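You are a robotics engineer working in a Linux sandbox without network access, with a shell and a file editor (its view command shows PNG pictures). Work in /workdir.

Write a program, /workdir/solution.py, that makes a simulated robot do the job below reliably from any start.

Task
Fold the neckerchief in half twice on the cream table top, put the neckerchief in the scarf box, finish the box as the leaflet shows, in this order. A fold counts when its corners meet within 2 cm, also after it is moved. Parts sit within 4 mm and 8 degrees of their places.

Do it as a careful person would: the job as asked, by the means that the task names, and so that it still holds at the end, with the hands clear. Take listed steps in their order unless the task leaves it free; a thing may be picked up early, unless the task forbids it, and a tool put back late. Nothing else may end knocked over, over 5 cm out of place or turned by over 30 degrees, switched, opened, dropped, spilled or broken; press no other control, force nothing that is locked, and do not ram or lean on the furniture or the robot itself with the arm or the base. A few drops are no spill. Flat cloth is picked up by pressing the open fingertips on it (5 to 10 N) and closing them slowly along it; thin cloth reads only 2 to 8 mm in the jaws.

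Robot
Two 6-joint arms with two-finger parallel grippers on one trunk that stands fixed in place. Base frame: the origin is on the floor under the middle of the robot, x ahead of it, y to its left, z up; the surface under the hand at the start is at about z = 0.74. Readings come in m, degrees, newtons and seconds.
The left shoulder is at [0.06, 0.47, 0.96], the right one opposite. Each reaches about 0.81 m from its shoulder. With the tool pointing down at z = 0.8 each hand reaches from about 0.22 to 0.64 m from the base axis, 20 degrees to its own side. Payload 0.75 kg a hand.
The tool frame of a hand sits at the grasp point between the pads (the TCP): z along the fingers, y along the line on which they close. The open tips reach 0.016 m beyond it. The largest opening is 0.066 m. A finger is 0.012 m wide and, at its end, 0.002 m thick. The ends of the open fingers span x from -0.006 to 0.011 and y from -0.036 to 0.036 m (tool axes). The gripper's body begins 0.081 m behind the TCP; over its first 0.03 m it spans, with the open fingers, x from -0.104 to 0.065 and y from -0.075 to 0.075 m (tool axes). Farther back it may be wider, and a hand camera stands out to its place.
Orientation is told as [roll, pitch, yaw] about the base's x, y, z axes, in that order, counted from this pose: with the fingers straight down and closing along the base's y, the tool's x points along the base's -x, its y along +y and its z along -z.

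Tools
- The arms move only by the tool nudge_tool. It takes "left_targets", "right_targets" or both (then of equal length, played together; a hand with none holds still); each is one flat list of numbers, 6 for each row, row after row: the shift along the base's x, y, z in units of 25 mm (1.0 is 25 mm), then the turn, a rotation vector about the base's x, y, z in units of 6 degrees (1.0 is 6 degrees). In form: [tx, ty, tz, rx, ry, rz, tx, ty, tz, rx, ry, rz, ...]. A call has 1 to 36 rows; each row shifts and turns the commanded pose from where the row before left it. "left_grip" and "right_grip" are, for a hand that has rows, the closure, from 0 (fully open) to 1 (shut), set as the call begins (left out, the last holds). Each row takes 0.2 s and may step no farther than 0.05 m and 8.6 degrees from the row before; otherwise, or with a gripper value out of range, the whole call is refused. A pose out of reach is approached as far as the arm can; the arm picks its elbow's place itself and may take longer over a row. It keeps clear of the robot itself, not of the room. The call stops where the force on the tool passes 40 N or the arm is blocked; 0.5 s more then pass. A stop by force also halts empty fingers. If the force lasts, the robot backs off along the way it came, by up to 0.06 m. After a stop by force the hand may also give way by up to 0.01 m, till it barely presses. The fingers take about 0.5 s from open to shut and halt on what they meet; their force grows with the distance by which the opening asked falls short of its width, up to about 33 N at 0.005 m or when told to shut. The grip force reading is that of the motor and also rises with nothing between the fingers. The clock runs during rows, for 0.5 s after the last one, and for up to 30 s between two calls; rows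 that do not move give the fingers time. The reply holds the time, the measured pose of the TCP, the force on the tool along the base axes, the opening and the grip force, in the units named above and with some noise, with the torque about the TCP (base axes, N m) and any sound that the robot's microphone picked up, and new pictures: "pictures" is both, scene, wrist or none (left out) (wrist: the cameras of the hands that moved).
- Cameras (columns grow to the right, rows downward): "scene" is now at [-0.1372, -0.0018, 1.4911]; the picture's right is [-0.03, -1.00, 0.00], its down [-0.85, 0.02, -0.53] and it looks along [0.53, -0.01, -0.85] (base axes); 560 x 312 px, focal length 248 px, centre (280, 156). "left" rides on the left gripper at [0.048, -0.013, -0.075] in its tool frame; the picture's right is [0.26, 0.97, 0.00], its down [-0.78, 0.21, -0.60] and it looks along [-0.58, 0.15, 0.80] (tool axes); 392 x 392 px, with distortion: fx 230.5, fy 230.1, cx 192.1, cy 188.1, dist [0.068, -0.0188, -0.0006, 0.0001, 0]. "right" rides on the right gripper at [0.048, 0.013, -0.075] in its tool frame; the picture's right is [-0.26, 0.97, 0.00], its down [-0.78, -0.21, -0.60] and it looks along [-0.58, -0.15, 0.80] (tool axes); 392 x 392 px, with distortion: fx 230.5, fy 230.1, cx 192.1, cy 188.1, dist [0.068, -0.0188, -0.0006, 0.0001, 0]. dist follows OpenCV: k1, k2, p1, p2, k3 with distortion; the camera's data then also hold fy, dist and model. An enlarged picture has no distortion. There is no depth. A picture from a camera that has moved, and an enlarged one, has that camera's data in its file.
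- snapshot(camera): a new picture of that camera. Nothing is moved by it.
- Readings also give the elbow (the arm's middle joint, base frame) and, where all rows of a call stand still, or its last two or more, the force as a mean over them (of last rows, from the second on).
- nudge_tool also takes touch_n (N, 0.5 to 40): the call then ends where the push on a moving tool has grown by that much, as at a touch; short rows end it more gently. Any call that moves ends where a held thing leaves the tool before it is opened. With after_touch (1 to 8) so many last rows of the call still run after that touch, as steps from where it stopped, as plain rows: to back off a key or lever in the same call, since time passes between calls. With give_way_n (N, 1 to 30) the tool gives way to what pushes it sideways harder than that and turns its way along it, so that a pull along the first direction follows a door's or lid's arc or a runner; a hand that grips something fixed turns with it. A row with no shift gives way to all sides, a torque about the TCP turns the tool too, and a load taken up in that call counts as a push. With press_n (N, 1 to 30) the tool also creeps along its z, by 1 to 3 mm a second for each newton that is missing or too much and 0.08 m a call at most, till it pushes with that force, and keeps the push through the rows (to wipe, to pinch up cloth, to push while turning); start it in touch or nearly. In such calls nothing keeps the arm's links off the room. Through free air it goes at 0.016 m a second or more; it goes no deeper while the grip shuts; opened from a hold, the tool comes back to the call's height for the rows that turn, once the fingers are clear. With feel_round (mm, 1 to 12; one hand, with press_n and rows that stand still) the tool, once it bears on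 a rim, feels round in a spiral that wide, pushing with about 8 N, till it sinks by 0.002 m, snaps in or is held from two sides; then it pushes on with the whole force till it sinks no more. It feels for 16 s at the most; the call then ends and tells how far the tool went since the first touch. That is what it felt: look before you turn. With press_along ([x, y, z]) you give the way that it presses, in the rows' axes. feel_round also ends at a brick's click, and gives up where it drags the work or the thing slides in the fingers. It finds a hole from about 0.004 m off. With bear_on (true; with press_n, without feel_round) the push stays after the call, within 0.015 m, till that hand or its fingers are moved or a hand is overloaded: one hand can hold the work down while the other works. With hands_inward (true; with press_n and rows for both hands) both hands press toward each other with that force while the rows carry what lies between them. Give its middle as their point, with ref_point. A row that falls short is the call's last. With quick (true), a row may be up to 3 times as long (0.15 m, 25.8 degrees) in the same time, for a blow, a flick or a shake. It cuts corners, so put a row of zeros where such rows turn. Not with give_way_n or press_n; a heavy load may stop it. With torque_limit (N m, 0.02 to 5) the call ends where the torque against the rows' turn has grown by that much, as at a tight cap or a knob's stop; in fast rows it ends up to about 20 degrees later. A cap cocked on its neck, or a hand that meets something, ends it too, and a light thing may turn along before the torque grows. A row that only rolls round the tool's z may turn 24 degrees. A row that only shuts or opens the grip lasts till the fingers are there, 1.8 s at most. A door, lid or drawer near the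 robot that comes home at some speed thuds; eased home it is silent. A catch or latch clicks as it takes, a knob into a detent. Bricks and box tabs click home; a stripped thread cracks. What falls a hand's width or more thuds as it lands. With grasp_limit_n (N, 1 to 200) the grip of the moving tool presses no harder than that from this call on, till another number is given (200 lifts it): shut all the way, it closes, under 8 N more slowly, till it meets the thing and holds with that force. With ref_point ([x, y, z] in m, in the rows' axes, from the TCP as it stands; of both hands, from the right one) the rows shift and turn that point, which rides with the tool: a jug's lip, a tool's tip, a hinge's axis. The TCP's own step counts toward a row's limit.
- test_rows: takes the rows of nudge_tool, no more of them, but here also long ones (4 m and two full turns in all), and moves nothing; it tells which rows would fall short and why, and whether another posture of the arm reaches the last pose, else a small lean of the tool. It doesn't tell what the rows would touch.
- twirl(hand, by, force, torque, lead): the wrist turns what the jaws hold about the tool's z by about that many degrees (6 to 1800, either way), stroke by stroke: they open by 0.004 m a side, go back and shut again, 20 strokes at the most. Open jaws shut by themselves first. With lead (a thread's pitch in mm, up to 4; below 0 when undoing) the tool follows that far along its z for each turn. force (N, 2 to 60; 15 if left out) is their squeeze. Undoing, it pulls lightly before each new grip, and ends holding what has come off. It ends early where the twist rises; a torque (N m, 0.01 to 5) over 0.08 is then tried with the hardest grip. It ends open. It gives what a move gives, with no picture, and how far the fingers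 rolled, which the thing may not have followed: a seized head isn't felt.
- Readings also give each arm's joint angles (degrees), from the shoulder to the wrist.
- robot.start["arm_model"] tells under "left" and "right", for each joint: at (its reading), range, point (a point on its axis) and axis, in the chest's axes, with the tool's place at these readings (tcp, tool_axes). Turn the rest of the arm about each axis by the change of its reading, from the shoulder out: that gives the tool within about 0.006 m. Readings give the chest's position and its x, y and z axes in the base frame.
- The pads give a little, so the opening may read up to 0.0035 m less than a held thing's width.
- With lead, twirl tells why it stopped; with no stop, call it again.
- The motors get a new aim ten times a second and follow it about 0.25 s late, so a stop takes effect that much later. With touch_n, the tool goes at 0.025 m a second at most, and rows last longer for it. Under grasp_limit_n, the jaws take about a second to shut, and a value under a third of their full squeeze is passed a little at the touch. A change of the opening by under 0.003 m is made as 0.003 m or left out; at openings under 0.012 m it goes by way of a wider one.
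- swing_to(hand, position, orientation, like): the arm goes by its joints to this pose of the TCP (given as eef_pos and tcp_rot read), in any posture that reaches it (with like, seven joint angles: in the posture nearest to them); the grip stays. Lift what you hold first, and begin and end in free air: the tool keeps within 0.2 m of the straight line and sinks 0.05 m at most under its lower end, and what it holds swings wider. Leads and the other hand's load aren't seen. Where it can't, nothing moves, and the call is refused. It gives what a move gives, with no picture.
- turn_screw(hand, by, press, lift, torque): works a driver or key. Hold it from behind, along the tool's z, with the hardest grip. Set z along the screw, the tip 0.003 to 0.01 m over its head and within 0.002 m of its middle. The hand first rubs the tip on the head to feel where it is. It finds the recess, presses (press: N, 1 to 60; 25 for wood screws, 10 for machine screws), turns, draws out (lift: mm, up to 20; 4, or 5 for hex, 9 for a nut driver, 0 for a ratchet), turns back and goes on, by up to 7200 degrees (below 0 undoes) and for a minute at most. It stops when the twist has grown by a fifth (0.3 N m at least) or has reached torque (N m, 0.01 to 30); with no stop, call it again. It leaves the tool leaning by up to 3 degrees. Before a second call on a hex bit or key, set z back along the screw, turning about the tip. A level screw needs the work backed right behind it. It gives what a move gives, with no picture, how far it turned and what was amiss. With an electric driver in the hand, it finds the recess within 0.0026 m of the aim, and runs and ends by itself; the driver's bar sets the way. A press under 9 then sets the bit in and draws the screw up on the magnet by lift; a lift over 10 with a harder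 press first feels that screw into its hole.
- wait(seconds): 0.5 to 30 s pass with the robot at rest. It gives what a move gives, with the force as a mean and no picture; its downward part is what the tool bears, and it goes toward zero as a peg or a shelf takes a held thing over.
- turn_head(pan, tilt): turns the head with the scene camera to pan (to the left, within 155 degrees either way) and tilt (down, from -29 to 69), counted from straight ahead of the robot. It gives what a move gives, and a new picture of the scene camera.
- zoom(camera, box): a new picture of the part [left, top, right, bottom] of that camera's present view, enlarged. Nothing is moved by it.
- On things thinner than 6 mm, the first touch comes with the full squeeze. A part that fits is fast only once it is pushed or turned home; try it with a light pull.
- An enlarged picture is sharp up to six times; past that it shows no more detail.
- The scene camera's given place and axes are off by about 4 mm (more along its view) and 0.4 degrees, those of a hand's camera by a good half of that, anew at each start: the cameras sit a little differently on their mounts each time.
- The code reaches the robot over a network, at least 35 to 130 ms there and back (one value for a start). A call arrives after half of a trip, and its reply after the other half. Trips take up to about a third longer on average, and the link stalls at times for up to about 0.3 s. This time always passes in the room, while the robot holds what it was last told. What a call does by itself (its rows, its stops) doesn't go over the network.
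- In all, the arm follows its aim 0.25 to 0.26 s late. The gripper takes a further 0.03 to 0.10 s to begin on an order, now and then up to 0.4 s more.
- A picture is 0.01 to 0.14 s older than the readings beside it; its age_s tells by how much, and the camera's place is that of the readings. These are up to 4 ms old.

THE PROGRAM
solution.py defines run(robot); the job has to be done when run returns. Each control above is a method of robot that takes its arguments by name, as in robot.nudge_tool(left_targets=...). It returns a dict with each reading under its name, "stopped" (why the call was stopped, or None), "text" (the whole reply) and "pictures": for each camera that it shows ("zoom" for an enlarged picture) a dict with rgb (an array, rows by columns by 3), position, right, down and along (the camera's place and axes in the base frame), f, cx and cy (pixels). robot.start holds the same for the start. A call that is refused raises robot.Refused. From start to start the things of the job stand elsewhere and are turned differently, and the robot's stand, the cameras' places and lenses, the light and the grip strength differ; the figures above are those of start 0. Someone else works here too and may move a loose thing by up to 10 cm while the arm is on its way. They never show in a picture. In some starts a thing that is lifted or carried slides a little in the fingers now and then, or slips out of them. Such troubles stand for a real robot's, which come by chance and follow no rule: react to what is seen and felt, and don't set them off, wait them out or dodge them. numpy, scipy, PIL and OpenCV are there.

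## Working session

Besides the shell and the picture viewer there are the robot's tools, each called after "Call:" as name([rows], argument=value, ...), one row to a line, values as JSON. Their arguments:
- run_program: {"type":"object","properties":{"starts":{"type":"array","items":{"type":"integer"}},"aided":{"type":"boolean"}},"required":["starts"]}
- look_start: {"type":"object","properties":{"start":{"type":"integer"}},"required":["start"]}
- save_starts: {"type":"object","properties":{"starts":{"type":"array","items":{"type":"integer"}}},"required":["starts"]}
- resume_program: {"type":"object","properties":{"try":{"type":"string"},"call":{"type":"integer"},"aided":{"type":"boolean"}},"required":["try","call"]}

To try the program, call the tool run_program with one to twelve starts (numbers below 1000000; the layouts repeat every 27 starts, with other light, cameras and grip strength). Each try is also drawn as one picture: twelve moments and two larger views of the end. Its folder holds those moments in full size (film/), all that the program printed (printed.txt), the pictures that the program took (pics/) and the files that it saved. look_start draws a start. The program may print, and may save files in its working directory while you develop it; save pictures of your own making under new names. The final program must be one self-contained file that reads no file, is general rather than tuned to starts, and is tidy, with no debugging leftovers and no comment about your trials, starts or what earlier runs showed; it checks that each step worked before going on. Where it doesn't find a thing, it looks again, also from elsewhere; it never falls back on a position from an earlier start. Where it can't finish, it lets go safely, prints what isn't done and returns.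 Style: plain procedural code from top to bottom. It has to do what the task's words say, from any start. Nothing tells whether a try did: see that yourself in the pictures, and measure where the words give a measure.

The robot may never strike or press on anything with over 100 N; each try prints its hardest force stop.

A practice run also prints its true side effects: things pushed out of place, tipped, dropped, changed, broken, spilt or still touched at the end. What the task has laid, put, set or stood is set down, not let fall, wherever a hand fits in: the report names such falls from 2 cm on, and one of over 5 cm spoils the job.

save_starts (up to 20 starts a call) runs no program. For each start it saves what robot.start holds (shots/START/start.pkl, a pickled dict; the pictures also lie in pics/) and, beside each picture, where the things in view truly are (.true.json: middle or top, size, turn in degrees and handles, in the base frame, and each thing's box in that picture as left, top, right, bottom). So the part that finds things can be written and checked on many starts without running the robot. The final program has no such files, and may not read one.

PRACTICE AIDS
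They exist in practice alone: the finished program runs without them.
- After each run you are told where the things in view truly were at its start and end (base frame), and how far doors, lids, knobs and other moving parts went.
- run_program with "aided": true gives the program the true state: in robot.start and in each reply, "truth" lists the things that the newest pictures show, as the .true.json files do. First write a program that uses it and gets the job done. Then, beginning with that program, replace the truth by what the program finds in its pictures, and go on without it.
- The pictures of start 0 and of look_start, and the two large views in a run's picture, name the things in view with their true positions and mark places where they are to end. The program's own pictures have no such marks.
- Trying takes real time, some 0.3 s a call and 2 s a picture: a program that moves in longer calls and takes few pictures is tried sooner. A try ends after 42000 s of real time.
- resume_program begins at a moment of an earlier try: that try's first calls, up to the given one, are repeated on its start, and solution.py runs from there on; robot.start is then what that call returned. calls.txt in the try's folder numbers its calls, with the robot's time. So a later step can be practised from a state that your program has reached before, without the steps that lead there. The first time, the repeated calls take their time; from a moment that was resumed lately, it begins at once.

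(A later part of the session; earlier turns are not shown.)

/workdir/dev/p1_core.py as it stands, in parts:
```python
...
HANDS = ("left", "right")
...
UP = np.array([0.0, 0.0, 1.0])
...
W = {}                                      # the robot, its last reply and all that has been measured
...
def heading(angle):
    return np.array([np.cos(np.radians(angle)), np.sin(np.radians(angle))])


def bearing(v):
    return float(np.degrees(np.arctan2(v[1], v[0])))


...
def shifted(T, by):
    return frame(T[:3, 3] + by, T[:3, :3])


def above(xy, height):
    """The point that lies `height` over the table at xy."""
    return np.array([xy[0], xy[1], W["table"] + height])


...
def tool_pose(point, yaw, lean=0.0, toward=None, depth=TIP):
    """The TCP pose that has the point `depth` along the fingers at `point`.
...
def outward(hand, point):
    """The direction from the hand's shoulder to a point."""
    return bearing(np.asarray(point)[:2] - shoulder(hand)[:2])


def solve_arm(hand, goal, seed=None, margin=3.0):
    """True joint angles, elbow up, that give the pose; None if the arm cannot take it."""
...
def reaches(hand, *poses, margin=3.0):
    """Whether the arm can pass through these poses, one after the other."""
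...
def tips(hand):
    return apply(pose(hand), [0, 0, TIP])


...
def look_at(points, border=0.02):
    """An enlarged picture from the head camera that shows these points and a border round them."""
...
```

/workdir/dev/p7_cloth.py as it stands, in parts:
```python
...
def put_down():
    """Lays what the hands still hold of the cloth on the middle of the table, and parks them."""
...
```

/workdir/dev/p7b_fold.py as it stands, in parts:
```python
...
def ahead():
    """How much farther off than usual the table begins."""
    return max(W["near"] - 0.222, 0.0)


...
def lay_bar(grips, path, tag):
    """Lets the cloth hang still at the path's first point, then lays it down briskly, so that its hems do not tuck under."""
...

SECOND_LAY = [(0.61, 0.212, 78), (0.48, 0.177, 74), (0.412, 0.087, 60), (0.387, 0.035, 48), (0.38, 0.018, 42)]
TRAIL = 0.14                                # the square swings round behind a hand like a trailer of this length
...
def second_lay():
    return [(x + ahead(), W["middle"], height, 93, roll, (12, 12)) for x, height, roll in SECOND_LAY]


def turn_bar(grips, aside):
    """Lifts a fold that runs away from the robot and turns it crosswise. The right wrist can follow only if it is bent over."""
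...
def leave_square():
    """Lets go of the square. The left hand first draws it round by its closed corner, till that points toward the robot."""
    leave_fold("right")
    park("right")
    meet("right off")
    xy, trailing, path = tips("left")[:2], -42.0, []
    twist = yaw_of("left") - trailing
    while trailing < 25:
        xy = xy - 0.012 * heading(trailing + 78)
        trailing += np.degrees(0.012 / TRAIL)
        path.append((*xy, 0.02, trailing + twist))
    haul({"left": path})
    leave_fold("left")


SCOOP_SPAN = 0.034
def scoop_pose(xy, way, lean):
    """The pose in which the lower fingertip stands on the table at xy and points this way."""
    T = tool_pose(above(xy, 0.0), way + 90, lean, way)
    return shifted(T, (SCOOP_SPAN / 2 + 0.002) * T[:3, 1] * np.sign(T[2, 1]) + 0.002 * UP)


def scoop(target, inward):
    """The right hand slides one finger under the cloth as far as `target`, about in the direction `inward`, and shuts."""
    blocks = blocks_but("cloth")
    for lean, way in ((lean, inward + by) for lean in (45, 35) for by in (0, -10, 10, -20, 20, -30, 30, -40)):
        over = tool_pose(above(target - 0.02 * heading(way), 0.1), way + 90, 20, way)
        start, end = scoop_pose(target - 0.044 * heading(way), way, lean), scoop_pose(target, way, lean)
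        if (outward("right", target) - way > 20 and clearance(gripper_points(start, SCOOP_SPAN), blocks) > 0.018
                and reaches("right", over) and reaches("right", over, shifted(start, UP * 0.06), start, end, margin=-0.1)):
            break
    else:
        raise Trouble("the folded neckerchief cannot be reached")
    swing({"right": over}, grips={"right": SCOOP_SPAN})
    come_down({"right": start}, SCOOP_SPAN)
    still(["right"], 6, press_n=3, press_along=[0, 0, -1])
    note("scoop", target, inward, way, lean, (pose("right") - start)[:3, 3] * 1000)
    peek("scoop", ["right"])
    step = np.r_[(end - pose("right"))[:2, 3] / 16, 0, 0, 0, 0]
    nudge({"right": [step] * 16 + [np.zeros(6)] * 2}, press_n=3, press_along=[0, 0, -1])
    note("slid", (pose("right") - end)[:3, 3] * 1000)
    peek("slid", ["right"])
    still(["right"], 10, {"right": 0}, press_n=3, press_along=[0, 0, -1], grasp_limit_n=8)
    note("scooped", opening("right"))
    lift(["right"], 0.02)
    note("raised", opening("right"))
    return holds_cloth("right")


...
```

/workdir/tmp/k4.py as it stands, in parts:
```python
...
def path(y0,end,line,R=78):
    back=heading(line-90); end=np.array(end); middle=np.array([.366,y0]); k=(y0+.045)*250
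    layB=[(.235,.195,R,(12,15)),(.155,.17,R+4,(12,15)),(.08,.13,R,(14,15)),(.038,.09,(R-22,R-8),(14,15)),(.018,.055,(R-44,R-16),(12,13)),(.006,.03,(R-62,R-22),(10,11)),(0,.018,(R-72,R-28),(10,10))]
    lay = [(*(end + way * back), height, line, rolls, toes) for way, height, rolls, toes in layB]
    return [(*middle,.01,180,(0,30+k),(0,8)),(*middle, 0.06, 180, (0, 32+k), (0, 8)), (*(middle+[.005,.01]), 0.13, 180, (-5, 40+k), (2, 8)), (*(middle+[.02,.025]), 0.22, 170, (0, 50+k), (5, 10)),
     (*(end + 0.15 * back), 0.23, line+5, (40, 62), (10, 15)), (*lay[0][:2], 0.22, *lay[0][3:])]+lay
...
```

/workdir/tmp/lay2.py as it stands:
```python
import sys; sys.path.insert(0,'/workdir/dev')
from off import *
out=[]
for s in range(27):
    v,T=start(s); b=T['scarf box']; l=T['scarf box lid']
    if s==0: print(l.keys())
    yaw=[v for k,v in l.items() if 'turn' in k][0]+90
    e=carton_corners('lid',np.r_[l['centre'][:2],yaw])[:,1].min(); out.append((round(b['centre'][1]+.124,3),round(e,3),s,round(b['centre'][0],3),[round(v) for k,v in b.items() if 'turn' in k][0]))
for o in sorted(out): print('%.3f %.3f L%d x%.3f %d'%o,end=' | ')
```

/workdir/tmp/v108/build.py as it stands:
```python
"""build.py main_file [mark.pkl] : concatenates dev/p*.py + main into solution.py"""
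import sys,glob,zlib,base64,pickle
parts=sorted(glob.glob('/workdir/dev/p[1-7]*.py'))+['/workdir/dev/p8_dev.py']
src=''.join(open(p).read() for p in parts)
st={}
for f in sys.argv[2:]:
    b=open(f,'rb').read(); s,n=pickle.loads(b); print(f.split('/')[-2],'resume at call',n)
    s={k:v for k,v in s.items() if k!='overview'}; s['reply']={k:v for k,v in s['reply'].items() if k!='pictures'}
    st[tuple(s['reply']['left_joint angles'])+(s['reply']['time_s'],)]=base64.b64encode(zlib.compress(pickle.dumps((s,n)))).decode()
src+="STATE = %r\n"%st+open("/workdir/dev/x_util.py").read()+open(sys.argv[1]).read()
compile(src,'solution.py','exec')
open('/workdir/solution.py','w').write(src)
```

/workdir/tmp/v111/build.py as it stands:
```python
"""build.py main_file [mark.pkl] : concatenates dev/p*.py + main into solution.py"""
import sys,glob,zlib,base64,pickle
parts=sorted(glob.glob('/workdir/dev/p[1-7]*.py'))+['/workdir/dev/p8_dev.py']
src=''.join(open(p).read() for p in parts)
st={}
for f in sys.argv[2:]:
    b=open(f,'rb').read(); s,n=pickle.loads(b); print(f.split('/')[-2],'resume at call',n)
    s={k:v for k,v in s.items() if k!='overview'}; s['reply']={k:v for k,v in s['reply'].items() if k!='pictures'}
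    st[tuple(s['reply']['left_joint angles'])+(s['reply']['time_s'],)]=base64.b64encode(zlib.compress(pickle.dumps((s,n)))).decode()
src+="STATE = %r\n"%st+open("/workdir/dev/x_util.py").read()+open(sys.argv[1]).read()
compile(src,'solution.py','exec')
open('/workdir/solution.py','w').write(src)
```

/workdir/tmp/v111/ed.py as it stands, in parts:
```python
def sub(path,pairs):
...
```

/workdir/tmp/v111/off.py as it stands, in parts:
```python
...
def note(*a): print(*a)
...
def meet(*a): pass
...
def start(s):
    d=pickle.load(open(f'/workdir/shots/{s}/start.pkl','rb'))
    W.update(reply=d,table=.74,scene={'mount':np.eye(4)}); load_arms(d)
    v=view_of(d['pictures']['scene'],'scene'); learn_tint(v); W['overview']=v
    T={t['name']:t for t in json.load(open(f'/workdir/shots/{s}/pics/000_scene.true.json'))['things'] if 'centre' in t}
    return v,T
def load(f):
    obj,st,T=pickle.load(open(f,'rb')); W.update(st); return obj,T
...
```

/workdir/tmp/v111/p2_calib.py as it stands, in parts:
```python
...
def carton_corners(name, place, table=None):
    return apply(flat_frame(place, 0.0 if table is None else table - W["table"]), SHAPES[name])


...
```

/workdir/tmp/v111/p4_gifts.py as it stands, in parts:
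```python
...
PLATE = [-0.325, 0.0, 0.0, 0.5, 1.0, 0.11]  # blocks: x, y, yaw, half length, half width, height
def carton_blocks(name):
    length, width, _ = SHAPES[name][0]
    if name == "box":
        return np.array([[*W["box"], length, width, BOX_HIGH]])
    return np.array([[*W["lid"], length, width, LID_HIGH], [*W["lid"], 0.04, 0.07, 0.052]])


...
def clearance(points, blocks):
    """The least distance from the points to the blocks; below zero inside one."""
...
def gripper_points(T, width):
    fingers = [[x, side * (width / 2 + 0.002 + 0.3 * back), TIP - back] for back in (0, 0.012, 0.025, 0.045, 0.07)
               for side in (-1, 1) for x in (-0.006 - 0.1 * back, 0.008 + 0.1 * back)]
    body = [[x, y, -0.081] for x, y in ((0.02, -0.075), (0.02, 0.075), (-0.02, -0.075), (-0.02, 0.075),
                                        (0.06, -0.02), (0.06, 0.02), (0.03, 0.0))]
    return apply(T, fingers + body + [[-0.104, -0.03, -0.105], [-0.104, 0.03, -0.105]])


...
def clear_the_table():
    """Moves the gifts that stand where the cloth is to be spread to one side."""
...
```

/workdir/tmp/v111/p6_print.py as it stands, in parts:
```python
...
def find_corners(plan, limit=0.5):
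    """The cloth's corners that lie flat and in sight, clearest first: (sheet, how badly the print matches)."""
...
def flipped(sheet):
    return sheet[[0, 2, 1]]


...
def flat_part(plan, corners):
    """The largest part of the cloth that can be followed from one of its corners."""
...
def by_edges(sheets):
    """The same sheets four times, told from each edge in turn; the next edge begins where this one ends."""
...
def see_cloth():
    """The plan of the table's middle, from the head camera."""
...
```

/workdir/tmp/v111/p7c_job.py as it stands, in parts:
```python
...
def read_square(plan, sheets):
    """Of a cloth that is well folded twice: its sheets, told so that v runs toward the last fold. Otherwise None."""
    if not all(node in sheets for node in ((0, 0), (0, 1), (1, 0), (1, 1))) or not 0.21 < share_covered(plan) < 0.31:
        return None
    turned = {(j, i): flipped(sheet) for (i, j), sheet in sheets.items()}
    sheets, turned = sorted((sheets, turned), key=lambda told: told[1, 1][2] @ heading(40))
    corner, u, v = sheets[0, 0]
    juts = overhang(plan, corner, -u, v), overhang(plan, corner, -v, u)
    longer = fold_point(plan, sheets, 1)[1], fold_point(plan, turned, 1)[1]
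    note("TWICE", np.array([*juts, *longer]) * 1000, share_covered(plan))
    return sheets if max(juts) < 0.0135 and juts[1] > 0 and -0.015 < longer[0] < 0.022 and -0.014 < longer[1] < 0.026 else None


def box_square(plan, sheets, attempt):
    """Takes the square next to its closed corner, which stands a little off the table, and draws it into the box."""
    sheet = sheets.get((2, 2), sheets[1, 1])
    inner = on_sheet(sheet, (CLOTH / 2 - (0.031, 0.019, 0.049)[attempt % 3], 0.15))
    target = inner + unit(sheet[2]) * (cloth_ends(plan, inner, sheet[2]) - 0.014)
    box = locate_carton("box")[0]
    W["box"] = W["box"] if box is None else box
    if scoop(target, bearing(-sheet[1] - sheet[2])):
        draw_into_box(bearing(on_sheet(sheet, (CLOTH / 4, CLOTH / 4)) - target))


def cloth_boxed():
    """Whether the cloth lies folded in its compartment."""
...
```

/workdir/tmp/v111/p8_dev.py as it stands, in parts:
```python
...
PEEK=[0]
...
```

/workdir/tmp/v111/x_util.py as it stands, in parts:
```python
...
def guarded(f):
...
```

```bash
cd /workdir; grep -n -A22 "^def lay_out" dev/p2_calib.py; sed -i "s/\[v for k,v in l.items() if 'turn' in k\]\[0\]/l['yaw']/; s/\[round(v) for k,v in b.items() if 'turn' in k\]\[0\]/round(b['yaw'])/" tmp/lay2.py; python3 tmp/lay2.py; cat dev/off.py; grep -n -A6 "^SHAPES" dev/p*.py
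```

```text
165:def lay_out():
166-    """Notes where the table begins, and the y on which the cloth is spread: between box and lid, ahead of the robot."""
167-    W["middle"] = W["box"][1] + 0.385
168-    free = carton_corners("box", W["box"])[:, 1].max() + 0.23, carton_corners("lid", W["lid"])[:, 1].min() - 0.23
169-    W["cloth middle"] = float(np.clip(0.0, *free) if free[0] < free[1] else np.mean(free))
170-    W["fold line"] = float(max(np.clip(free[1], -0.075, -0.045), free[0] - 0.025))
171-    W["cloth high"] = 0.05
172-    view = look()
173-    red, blue, light = colour(view, plan_of(view, (0.2, W["middle"] - 0.2), (0.3, W["middle"] + 0.3), 0.0, 0.004)[0])
174-    cream = ((np.hypot(red, blue) < 0.12) & (light > -0.4)).mean(1) > 0.3
175-    W["near"] = 0.2 + 0.004 * int(np.flatnonzero(np.r_[True, ~cream[:-5]]).max())
176-
177-
178-def calibrate():
179-    """Looks at the box and the lid with all three cameras, and from that finds how the readings are off."""
180-    target = {"left": "lid", "right": "box"}
181-    for attempt in range(4):
182-        park(*HANDS)
183-        head = W["robot"].turn_head(pan=(0, 0, 6, -6)[attempt], tilt=(44, 48, 50, 50)[attempt])
184-        learn_tint(view_of(head["pictures"]["scene"], "scene"))
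185-        views = []
186-        for name in SHAPES:
187-            place, view = locate_carton(name)
dict_keys(['name', 'centre', 'size', 'yaw', 'tilt', 'foot_top_z', 'box'])
"""offline helper: from off import *"""
import glob,pickle,json,sys
for _p in sorted(glob.glob('/workdir/dev/p[1-7]*.py')): exec(compile(open(_p).read(),_p,'exec'))
np.set_printoptions(precision=3,suppress=True,linewidth=200)
def note(*a): print(*a)
def mark(*a): pass
def dump(*a): pass
def meet(*a): pass
def loadpic(base):
    p=json.load(open(base+'.json')); p['rgb']=cv2.imread(base+'.png')[...,::-1].copy()
    for k in('position','right','down','along'): p[k]=np.array(p[k])
    return p
def start(s):
    d=pickle.load(open(f'/workdir/shots/{s}/start.pkl','rb'))
    W.update(reply=d,table=.74,scene={'mount':np.eye(4)}); load_arms(d)
    v=view_of(d['pictures']['scene'],'scene'); learn_tint(v); W['overview']=v
    T={t['name']:t for t in json.load(open(f'/workdir/shots/{s}/pics/000_scene.true.json'))['things'] if 'centre' in t}
    return v,T
def load(f):
    obj,st,T=pickle.load(open(f,'rb')); W.update(st); return obj,T
def montage(path,ims,cols,sc=1):
    ims=[cv2.resize(np.ascontiguousarray(i),None,fx=sc,fy=sc,interpolation=cv2.INTER_AREA if sc<1 else cv2.INTER_CUBIC) if sc!=1 else i for i in ims]
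    ims=[np.dstack([i]*3) if i.ndim==2 else i for i in ims]
    H=max(i.shape[0] for i in ims); Wd=max(i.shape[1] for i in ims)
    ims=[cv2.copyMakeBorder(np.ascontiguousarray(i),0,H-i.shape[0]+2,0,Wd-i.shape[1]+2,0) for i in ims]
    while len(ims)%cols: ims.append(ims[0]*0)
    cv2.imwrite(path,np.vstack([np.hstack(ims[i:i+cols]) for i in range(0,len(ims),cols)])[...,::-1])
def draw_corners(v,plan,corners,T=None,sc=1.0):
    lo=plan['low']; hi=lo+np.array(plan['ink'].shape)*plan['cell']; c=.0015/sc
    im=plan_of(v,lo,hi,.002,c)[0][::-1,::-1].copy()
    def px(p): q=(np.asarray(p)[:2]-lo)/c; return (int(im.shape[1]-1-q[1]),int(im.shape[0]-1-q[0]))
    for sh,m in corners:
        for k in (1,2): cv2.line(im,px(sh[0]),px(sh[0]+.07*sh[k]),(0,255,0) if m<.5 else (0,160,255),1)
        cv2.putText(im,'%.2f'%m,px(sh[0]),0,.45,(0,0,0),1)
    if T and 'neckerchief' in T:
        for p in T['neckerchief']['own_corners']: cv2.circle(im,px(p),3,(0,255,255),1)
    return im
def draw_nodes(v,plan,sheets,T=None,sc=1.0):
    im=draw_corners(v,plan,[],T,sc); lo=plan['low']; c=.0015/sc
    def px(p): q=(np.asarray(p)[:2]-lo)/c; return (int(im.shape[1]-1-q[1]),int(im.shape[0]-1-q[0]))
    for n,sh in sheets.items():
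        p=on_sheet(sh,NODES[list(n)])
        for k in (1,2): cv2.line(im,px(p-.012*sh[k]),px(p+.012*sh[k]),(0,255,0),1)
    return im
def margins(grips,path,show=True):
    worst={}
    for h in HANDS:
        poses=[bar_poses(grips,*p)[h] for p in path]; q=solve_arm(h,poses[0],None,-30); out=[]
        for A,B in zip(poses,poses[1:]):
            Q=[]
            for t in np.linspace(0,1,7)[1:]:
                q=None if q is None else solve_arm(h,between(A,B,t),q,-60)
                if q is not None: Q.append(np.degrees(q))
            if q is None: out.append((-99,'X')); continue
            Q=np.array(Q); c=clearance(gripper_points(B,0),np.array([PLATE]))
            m=[Q[:,2].min()-20,Q[:,4].min()-8,126-Q[:,4].max(),175-abs(Q[:,5]).max(),175-abs(Q[:,3]).max(),c*1000,70-Q[:,1].max()]
            out.append((round(min(m)),'espRfPh'[int(np.argmin(m))]))
        if show: print(h,' '.join('%d%s'%o for o in out))
        worst[h]=min(out)
    return worst
def run_dir(r): return '/workdir/runs/%s_start%s'%tuple(r.split('_'))
def zoom_at(d,call):
    """the zoom picture taken at (or last before) this call; W must be loaded"""
    z=[int(l.split()[0]) for l in open(d+'/calls.txt') if l.split()[-1]=='zoom']; P=sorted(glob.glob(d+'/pics/*_zoom.png'),key=lambda f:int(f.split('/')[-1].split('_')[0]))
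    k=max(i for i,c in enumerate(z) if c<=call)
    return view_of(loadpic(P[k][:-4]),'scene')
dev/p2_calib.py:11:SHAPES = {"box": block(0.308, 0.248, 0.0, BOX_HIGH), "lid": block(0.318, 0.258, 0.0, LID_HIGH)}
dev/p2_calib.py-12-
dev/p2_calib.py-13-
dev/p2_calib.py-14-def find_carton(name, view):
dev/p2_calib.py-15-    """The rough place (x, y, yaw of the long side) of the box or the lid, or None."""
dev/p2_calib.py-16-    half, cell, low = SHAPES[name][0, :2], 0.005, np.array([0.0, -1.0])
dev/p2_calib.py-17-    rgb, seen = plan_of(view, low, (0.95, 1.0), SHAPES[name][-1, 2], cell)Traceback (most recent call last):
  File "/workdir/tmp/lay2.py", line 5, in <module>
    v,T=start(s); b=T['scarf box']; l=T['scarf box lid']
                    ~^^^^^^^^^^^^^
KeyError: 'scarf box'
```

```bash
cd /workdir; python3 - <<'E'
import sys; sys.path.insert(0,'/workdir/dev')
from off import *
v,T=start(0); print(list(T))
E
sed -i "s/T\['scarf box'\]/[t for n,t in T.items() if 'box' in n and 'lid' not in n][0]/; s/T\['scarf box lid'\]/[t for n,t in T.items() if 'lid' in n][0]/" tmp/lay2.py; python3 tmp/lay2.py
```

```text
['neckerchief', 'scarf box lid', 'scent bottle', 'cedar block', 'ring case', 'guest soap', 'lip balm', 'scarf box']
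dict_keys(['name', 'centre', 'size', 'yaw', 'tilt', 'foot_top_z', 'box'])Traceback (most recent call last):
  File "/workdir/tmp/lay2.py", line 5, in <module>
    v,T=start(s); b=[t for n,t in T.items() if 'box' in n and 'lid' not in n][0]; l=[t for n,t in T.items() if 'lid' in n][0]
                    ~~~~~~~~~~~~~~~~~~~~~~~~~~~~~~~~~~~~~~~~~~~~~~~~~~~~~~~~~^^^
IndexError: list index out of range
```

```bash
cd /workdir; cat > tmp/lay2.py <<'E'
import sys; sys.path.insert(0,'/workdir/dev')
from off import *
out=[]
for s in range(27):
    v,T=start(s); b=T.get('scarf box'); l=T.get('scarf box lid')
    if b is None or l is None: print('L',s,'missing',b is None,l is None); continue
    e=carton_corners('lid',np.r_[l['centre'][:2],l['yaw']+90])[:,1].min(); out.append((round(b['centre'][1]+.124,3),round(e,3),s,round(b['centre'][0],3),round(b['yaw'])))
for o in sorted(out): print('%.3f %.3f L%d x%.3f %d'%o,end=' | ')
E
python3 tmp/lay2.py; cat tmp/k12.py; cat tmp/xp.py
```

```text
L 1 missing True False
L 8 missing True False
-0.361 0.158 L24 x0.390 -90 | -0.361 0.175 L6 x0.390 -90 | -0.361 0.175 L16 x0.390 -90 | -0.311 0.128 L5 x0.390 -90 | -0.311 0.212 L21 x0.466 -92 | -0.311 0.220 L12 x0.440 -90 | -0.311 0.227 L19 x0.390 -90 | -0.311 0.240 L14 x0.390 -90 | -0.261 0.157 L22 x0.390 -90 | -0.261 0.201 L10 x0.390 -90 | -0.261 0.213 L7 x0.390 -90 | -0.261 0.223 L25 x0.390 -90 | -0.261 0.231 L18 x0.390 -90 | -0.261 0.244 L9 x0.390 -90 | -0.261 0.244 L23 x0.390 -90 | -0.261 0.253 L13 x0.390 -90 | -0.261 0.268 L17 x0.390 -90 | -0.261 0.292 L3 x0.390 -90 | -0.261 0.316 L0 x0.390 -90 | -0.261 0.317 L26 x0.390 -90 | -0.211 0.301 L15 x0.390 -90 | -0.211 0.313 L11 x0.390 -90 | -0.161 0.356 L4 x0.390 -90 | -0.161 0.360 L2 x0.390 -90 | -0.161 0.379 L20 x0.390 -90 | import sys; sys.path.insert(0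,'/workdir/dev')
from off import *
st,n=pickle.load(open('/workdir/runs/111_start2/mark_269_heldB.pkl','rb')); W.update(st)
g=dict.fromkeys(HANDS,(.094,180))
LAY=[(.235,.21,78),(.105,.175,75),(.035,.085,62),(.008,.035,50),(0,.018,42)]
for line in (90,100,110,120):
  for end in ((.36,-.07),(.36,.02),(.36,.11)):
    q={'left':np.radians([45,30,92,-118,36,43.]),'right':np.radians([46,32,92,61,-39,43.])}; out={h:[] for h in HANDS}
    prev=bar_poses(g,.59,0,.24,90,80,(12,12))
    for k,(way,hh,roll) in enumerate(LAY):
        P=bar_poses(g,*(np.array(end)+way*heading(line-90)),hh,line,roll,(12,12))
        for h in HANDS:
            q0=q[h]
            for t in np.linspace(0,1,8)[1:]:
                q[h]=None if q[h] is None else solve_arm(h,between(prev[h],P[h],t),q[h],-90)
            if q[h] is None: out[h].append('X'); continue
            d=np.degrees(q[h]); out[h].append(('e%.0f f%.0f p%.0f'%tuple(d[2:5]) if k in(0,4) else '')+(' d%.0f'%np.degrees(abs(q[h]-q0)).max() if k else '')+(' P%.0f'%(1000*clearance(gripper_points(P[h],0),np.array([PLATE]))) if k==4 else ''))
        prev=P
    print(line,end,'L',','.join(out['left']),'| R',','.join(out['right']))
import sys; sys.path.insert(0,'/workdir/dev')
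from off import *
# xp.py RUN_S x0 x1 y0 y1 cols [from to] : plans of the views in the x dump
V,T=load(glob.glob(run_dir(sys.argv[1])+'/*_x.pkl')[0]); x0,x1,y0,y1=map(float,sys.argv[2:6])
V=V[int(sys.argv[7]):int(sys.argv[8])] if len(sys.argv)>7 else V
montage('/workdir/tmp/a.png',[plan_of(v,(x0,y0),(x1,y1),.003,.001)[0][::-1,::-1] for v in V],int(sys.argv[6]))
```

```bash
cd /workdir; python3 - <<'E'
import sys; sys.path.insert(0,'dev')
from ed import sub
sub('p2_calib.py',[("""    W["middle"] = W["box"][1] + 0.385
""","""    W["middle"] = W["box"][1] + 0.385
"""),])
sub('p7b_fold.py',[
("SECOND_LAY = [(0.61, 0.212, 78), (0.48, 0.177, 74), (0.412, 0.087, 60), (0.387, 0.035, 48), (0.38, 0.018, 42)]",
 "SECOND_LAY = [(0.605, 0.212, 76), (0.49, 0.172, 70), (0.39, 0.077, 52), (0.34, 0.032, 38), (0.32, 0.018, 30)]"),
("""    return [(x + ahead(), W["middle"], height, 93, roll, (12, 12)) for x, height, roll in SECOND_LAY]
""","""    y = min(max(W["box"][1] + 0.415, 0.0), carton_corners("lid", W["lid"])[:, 1].min() - 0.135)
    return [(x + ahead(), y, height, 93, roll, (12, 12)) for x, height, roll in SECOND_LAY]
"""),
("till that points toward the robot.","till the last fold faces the box."),
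("while trailing < 25:","while trailing < 52:"),
("T = tool_pose(above(xy, 0.0), way + 90, lean, way)","T = tool_pose(above(xy, 0.0), way - 90, lean, way)"),
("for by in (0, -10, 10, -20, 20, -30, 30, -40)):","for by in (0, -10, 10, -20, 20, -30, 30)):"),
("0.1), way + 90, 20, way)","0.1), way - 90, 20, way)"),
("""(outward("right", target) - way > 20 and clearance""","""(way - outward("right", target) > 15 and clearance"""),
])
sub('p7c_job.py',[
("key=lambda told: told[1, 1][2] @ heading(40))","key=lambda told: -np.linalg.det(told[1, 1][1:]))"),
("if scoop(target, bearing(-sheet[1] - sheet[2])):","if scoop(target, bearing(-sheet[2]) - 15):"),
])
E
cat > tmp/k13.py <<'E'
import sys; sys.path.insert(0,'/workdir/dev')
from off import *
st,n=pickle.load(open('/workdir/runs/111_start2/mark_269_heldB.pkl','rb')); W.update(st)
for by in (-.485,-.435,-.385,-.335,-.285):
    W['box']=np.array([.39,by,0]); L=max(by+.415,0); target=np.array([.33,L-.10]); out=[]
    for way in (60,70,80,90,100,110):
        lean=45
        over = tool_pose(above(target - 0.02 * heading(way), 0.1), way - 90, 20, way)
        start, end = scoop_pose(target - 0.044 * heading(way), way, lean), scoop_pose(target, way, lean)
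        q=solve_arm('right',end,None,-30)
        out.append('%d: c%.0f %d%d %s'%(way,1000*clearance(gripper_points(start,SCOOP_SPAN),np.vstack([[PLATE],carton_blocks('box')])),reaches('right',over),reaches("right", over, shifted(start, UP * 0.06), start, end, margin=-0.1),np.degrees(q[2:]).round().astype(int)))
    print(by,round(outward('right',target)),' | '.join(out))
E
python3 tmp/k13.py; cat dev/ed.py | head -20; tail -30 runs/113_start2/log.txt | cut -c1-260
```

```text
-0.485 54 60: c46 11 [126 -15 -23  98] | 70: c60 11 [125 140  25 -69] | 80: c76 11 [122 118  28 -58] | 90: c95 11 [118 100  33 -50] | 100: c108 11 [114  85  39 -45] | 110: c111 11 [108  73  45 -42]
-0.435 54 60: c46 11 [126 -15 -23  98] | 70: c60 11 [125 140  25 -69] | 80: c58 11 [122 118  28 -58] | 90: c59 11 [118 100  33 -50] | 100: c58 11 [114  85  39 -45] | 110: c61 11 [108  73  45 -42]
-0.385 56 60: c45 11 [121 -11 -20  97] | 70: c41 11 [120 141  22 -66] | 80: c38 11 [117 117  25 -54] | 90: c39 11 [114  98  31 -45] | 100: c38 11 [109  84  37 -40] | 110: c41 11 [103  72  44 -38]
-0.335 59 60: c45 11 [111  -3 -13  92] | 70: c41 11 [110 139  16 -60] | 80: c38 11 [108 112  21 -44] | 90: c39 11 [104  94  28 -35] | 100: c38 11 [100  80  35 -31] | 110: c41 11 [ 94  70  43 -29]
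-0.285 62 60: c45 11 [100  15  -7  77] | 70: c41 11 [ 99 128  10 -46] | 80: c38 11 [ 97 100  17 -27] | 90: c39 11 [ 94  84  25 -21] | 100: c38 11 [ 89  74  34 -19] | 110: c41 11 [ 83  65  43 -19]
def sub(path,pairs):
    path='/workdir/dev/'+path; s=open(path).read()
    for a,b in pairs:
        if isinstance(a,tuple):
            i=s.index(a[0]); j=s.index(a[1],i) if a[1] else len(s); s=s[:i]+b+s[j:]
        else:
            assert a in s,a; s=s.replace(a,b)
    open(path,'w').write(s)
596 #343 lifted [0.0023]
596 #343 MARK PC 343
603 #344 haul [array([ 4., -2., 10.]), array([ 9., 13., 18.])] [0.0021, 0.0023]
603 #345 hang0 [ 0.176  0.291  1.177  0.151  0.059  0.917  0.172 -0.137  1.178  0.167  0.072  0.917] 0.26
609 #346 haul [array([-9.,  3., -7.]), array([-11.,  -8.,  -4.])] [0.0021, 0.0023]
609 #348 TRAILED [ 0.581  0.3    0.79   0.34   0.052  0.746  0.576 -0.155  0.784  0.341  0.071  0.741] 0.41
609 #348 TRAILED MEET [(20, 3, 1), (316, 2, 1)] max 455
614 #350 HOLD left corner [0.371 0.036] 47 0 cost 0.1 twist 44
616 #351 close look left [-2.095 -2.06 ] 0.00
622 #358 down [array([-2.133,  0.903,  1.423])]
628 #365 down [array([ 1.165, -2.352,  5.177])]
634 #372 down [array([-1.431,  2.617,  0.657])]
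637 #374 pressed [array([ 1.453, -0.973,  1.08 ])]
643 #375 pinched [('left', 0.0023)]
644 #376 lifted [0.0023]
649 #377 haul [array([  8., -11.,   1.]), array([  9.,   4., -13.])] [0.0022, 0.0023]
656 #385 taut [240.662 253.471 264.898 276.85  288.619 300.086 303.666 299.246]
661 #386 haul [array([-3., -4., -5.]), array([-3.,  4., -5.])] [0.0022, 0.0023]
661 #387 hang1 [ 0.609  0.258  0.808  0.641  0.224  1.127  0.641 -0.054  1.132  0.636 -0.096  0.796] 0.15
661 #388 quick rows 7 took 2.30 cpu 0.26
663 #388 haul [array([ 0.,  3., 14.]), array([-0., -0., 15.])] [0.0022, 0.0022]
663 #390 LAID [ 0.578  0.272  0.743  0.249  0.232  0.76   0.246 -0.089  0.756  0.624 -0.107  0.748] 0.83
663 #390 LAID MEET [(321, 2, 1), (332, 1, 0)] max 506
663 #390 CORNER [ 0.627 -0.12 ] 0.02 6
663 #390 CORNER [0.583 0.266] 0.09 5
673 #397 MARK look 397
673 #398 NODES 2 36
673 #399 STATE [ 0.578  0.272  0.743  0.257  0.249  0.741  0.244 -0.083  0.741  0.624 -0.107  0.748] 0.86
673 #399 STATE MEET [(322, 1, 0), (332, 2, 1)] max 511
673 #399 EXC Traceback (most recent call last): | File "solution.py", line 2648, in run | try: f(V) | File "solution.py", line 2666, in main | fold_into_box(); V.append(see_cloth()['view']) | File "solution.py", line 2555, in fold_into_box | raise Trouble("the
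```

```bash
cd /workdir; sed -i 's/(way - outward("right", target) > 15 and/(way - outward("right", target) > 22 and/' dev/p7b_fold.py; cat > dev/m_x.py <<'E'
def stag(tag):
    c=meet(tag)
    if c is not None: note('REL',(c[:,:2]-c[:,:2].mean(0)).T*1000,'len',c[:,0].mean()-tips('left')[0])
def main(V):
    grips=dict.fromkeys(HANDS,(.1832/2,180))
    note(turn_bar(grips,51))
    note(lay_bar(grips,second_lay(),'B')); stag('laid'); V.append(see_cloth()['view'])
    leave_square(); put_down(); stag('left'); V.append(see_cloth()['view'])
    clear_the_table(); plan=see_cloth(); edges=by_edges(flat_part(plan,[s for s,_ in find_corners(plan,.4)]))
    note('read',read_square(plan,edges[0]) is not None, len(edges[0]))
    sheets=edges[0]; turned={(j,i):flipped(s) for (i,j),s in sheets.items()}
    sheets=min((sheets,turned),key=lambda told:-np.linalg.det(told[1,1][1:]))
    PEEK[0]=1
    box_square(plan,sheets,0); put_down(); clear_the_table(); stag('boxed'); note(cloth_boxed())
    V.append(look_at(carton_corners('box',W['box']),.02))
run=guarded(main)
E
python3 dev/build.py dev/m_x.py runs/111_start2/mark_269_heldB.pkl; python3 dev/mock.py runs/111_start2/mark_269_heldB.pkl | tail -22 | cut -c1-220
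```

```text
111_start2 resume at call 269
MOCK 276 right rows 5 q [ 71.  44.  85. 138. -35.   6.] step [10. 11. 25. 19.  7. 17.]
MOCK 284 left rows 24 q [65. 46. 74. -4. 60. 71.] step [ 2.  2.  5. 36.  8. 36.]
EXC .py", line 2649, in run | try: f(V) | File "solution.py", line 2667, in main | box_square(plan,sheets,0); put_down(); clear_the_table(); stag('boxed'); note(cloth_boxed()) | File "solution.py", line 2494, in box_squa
```

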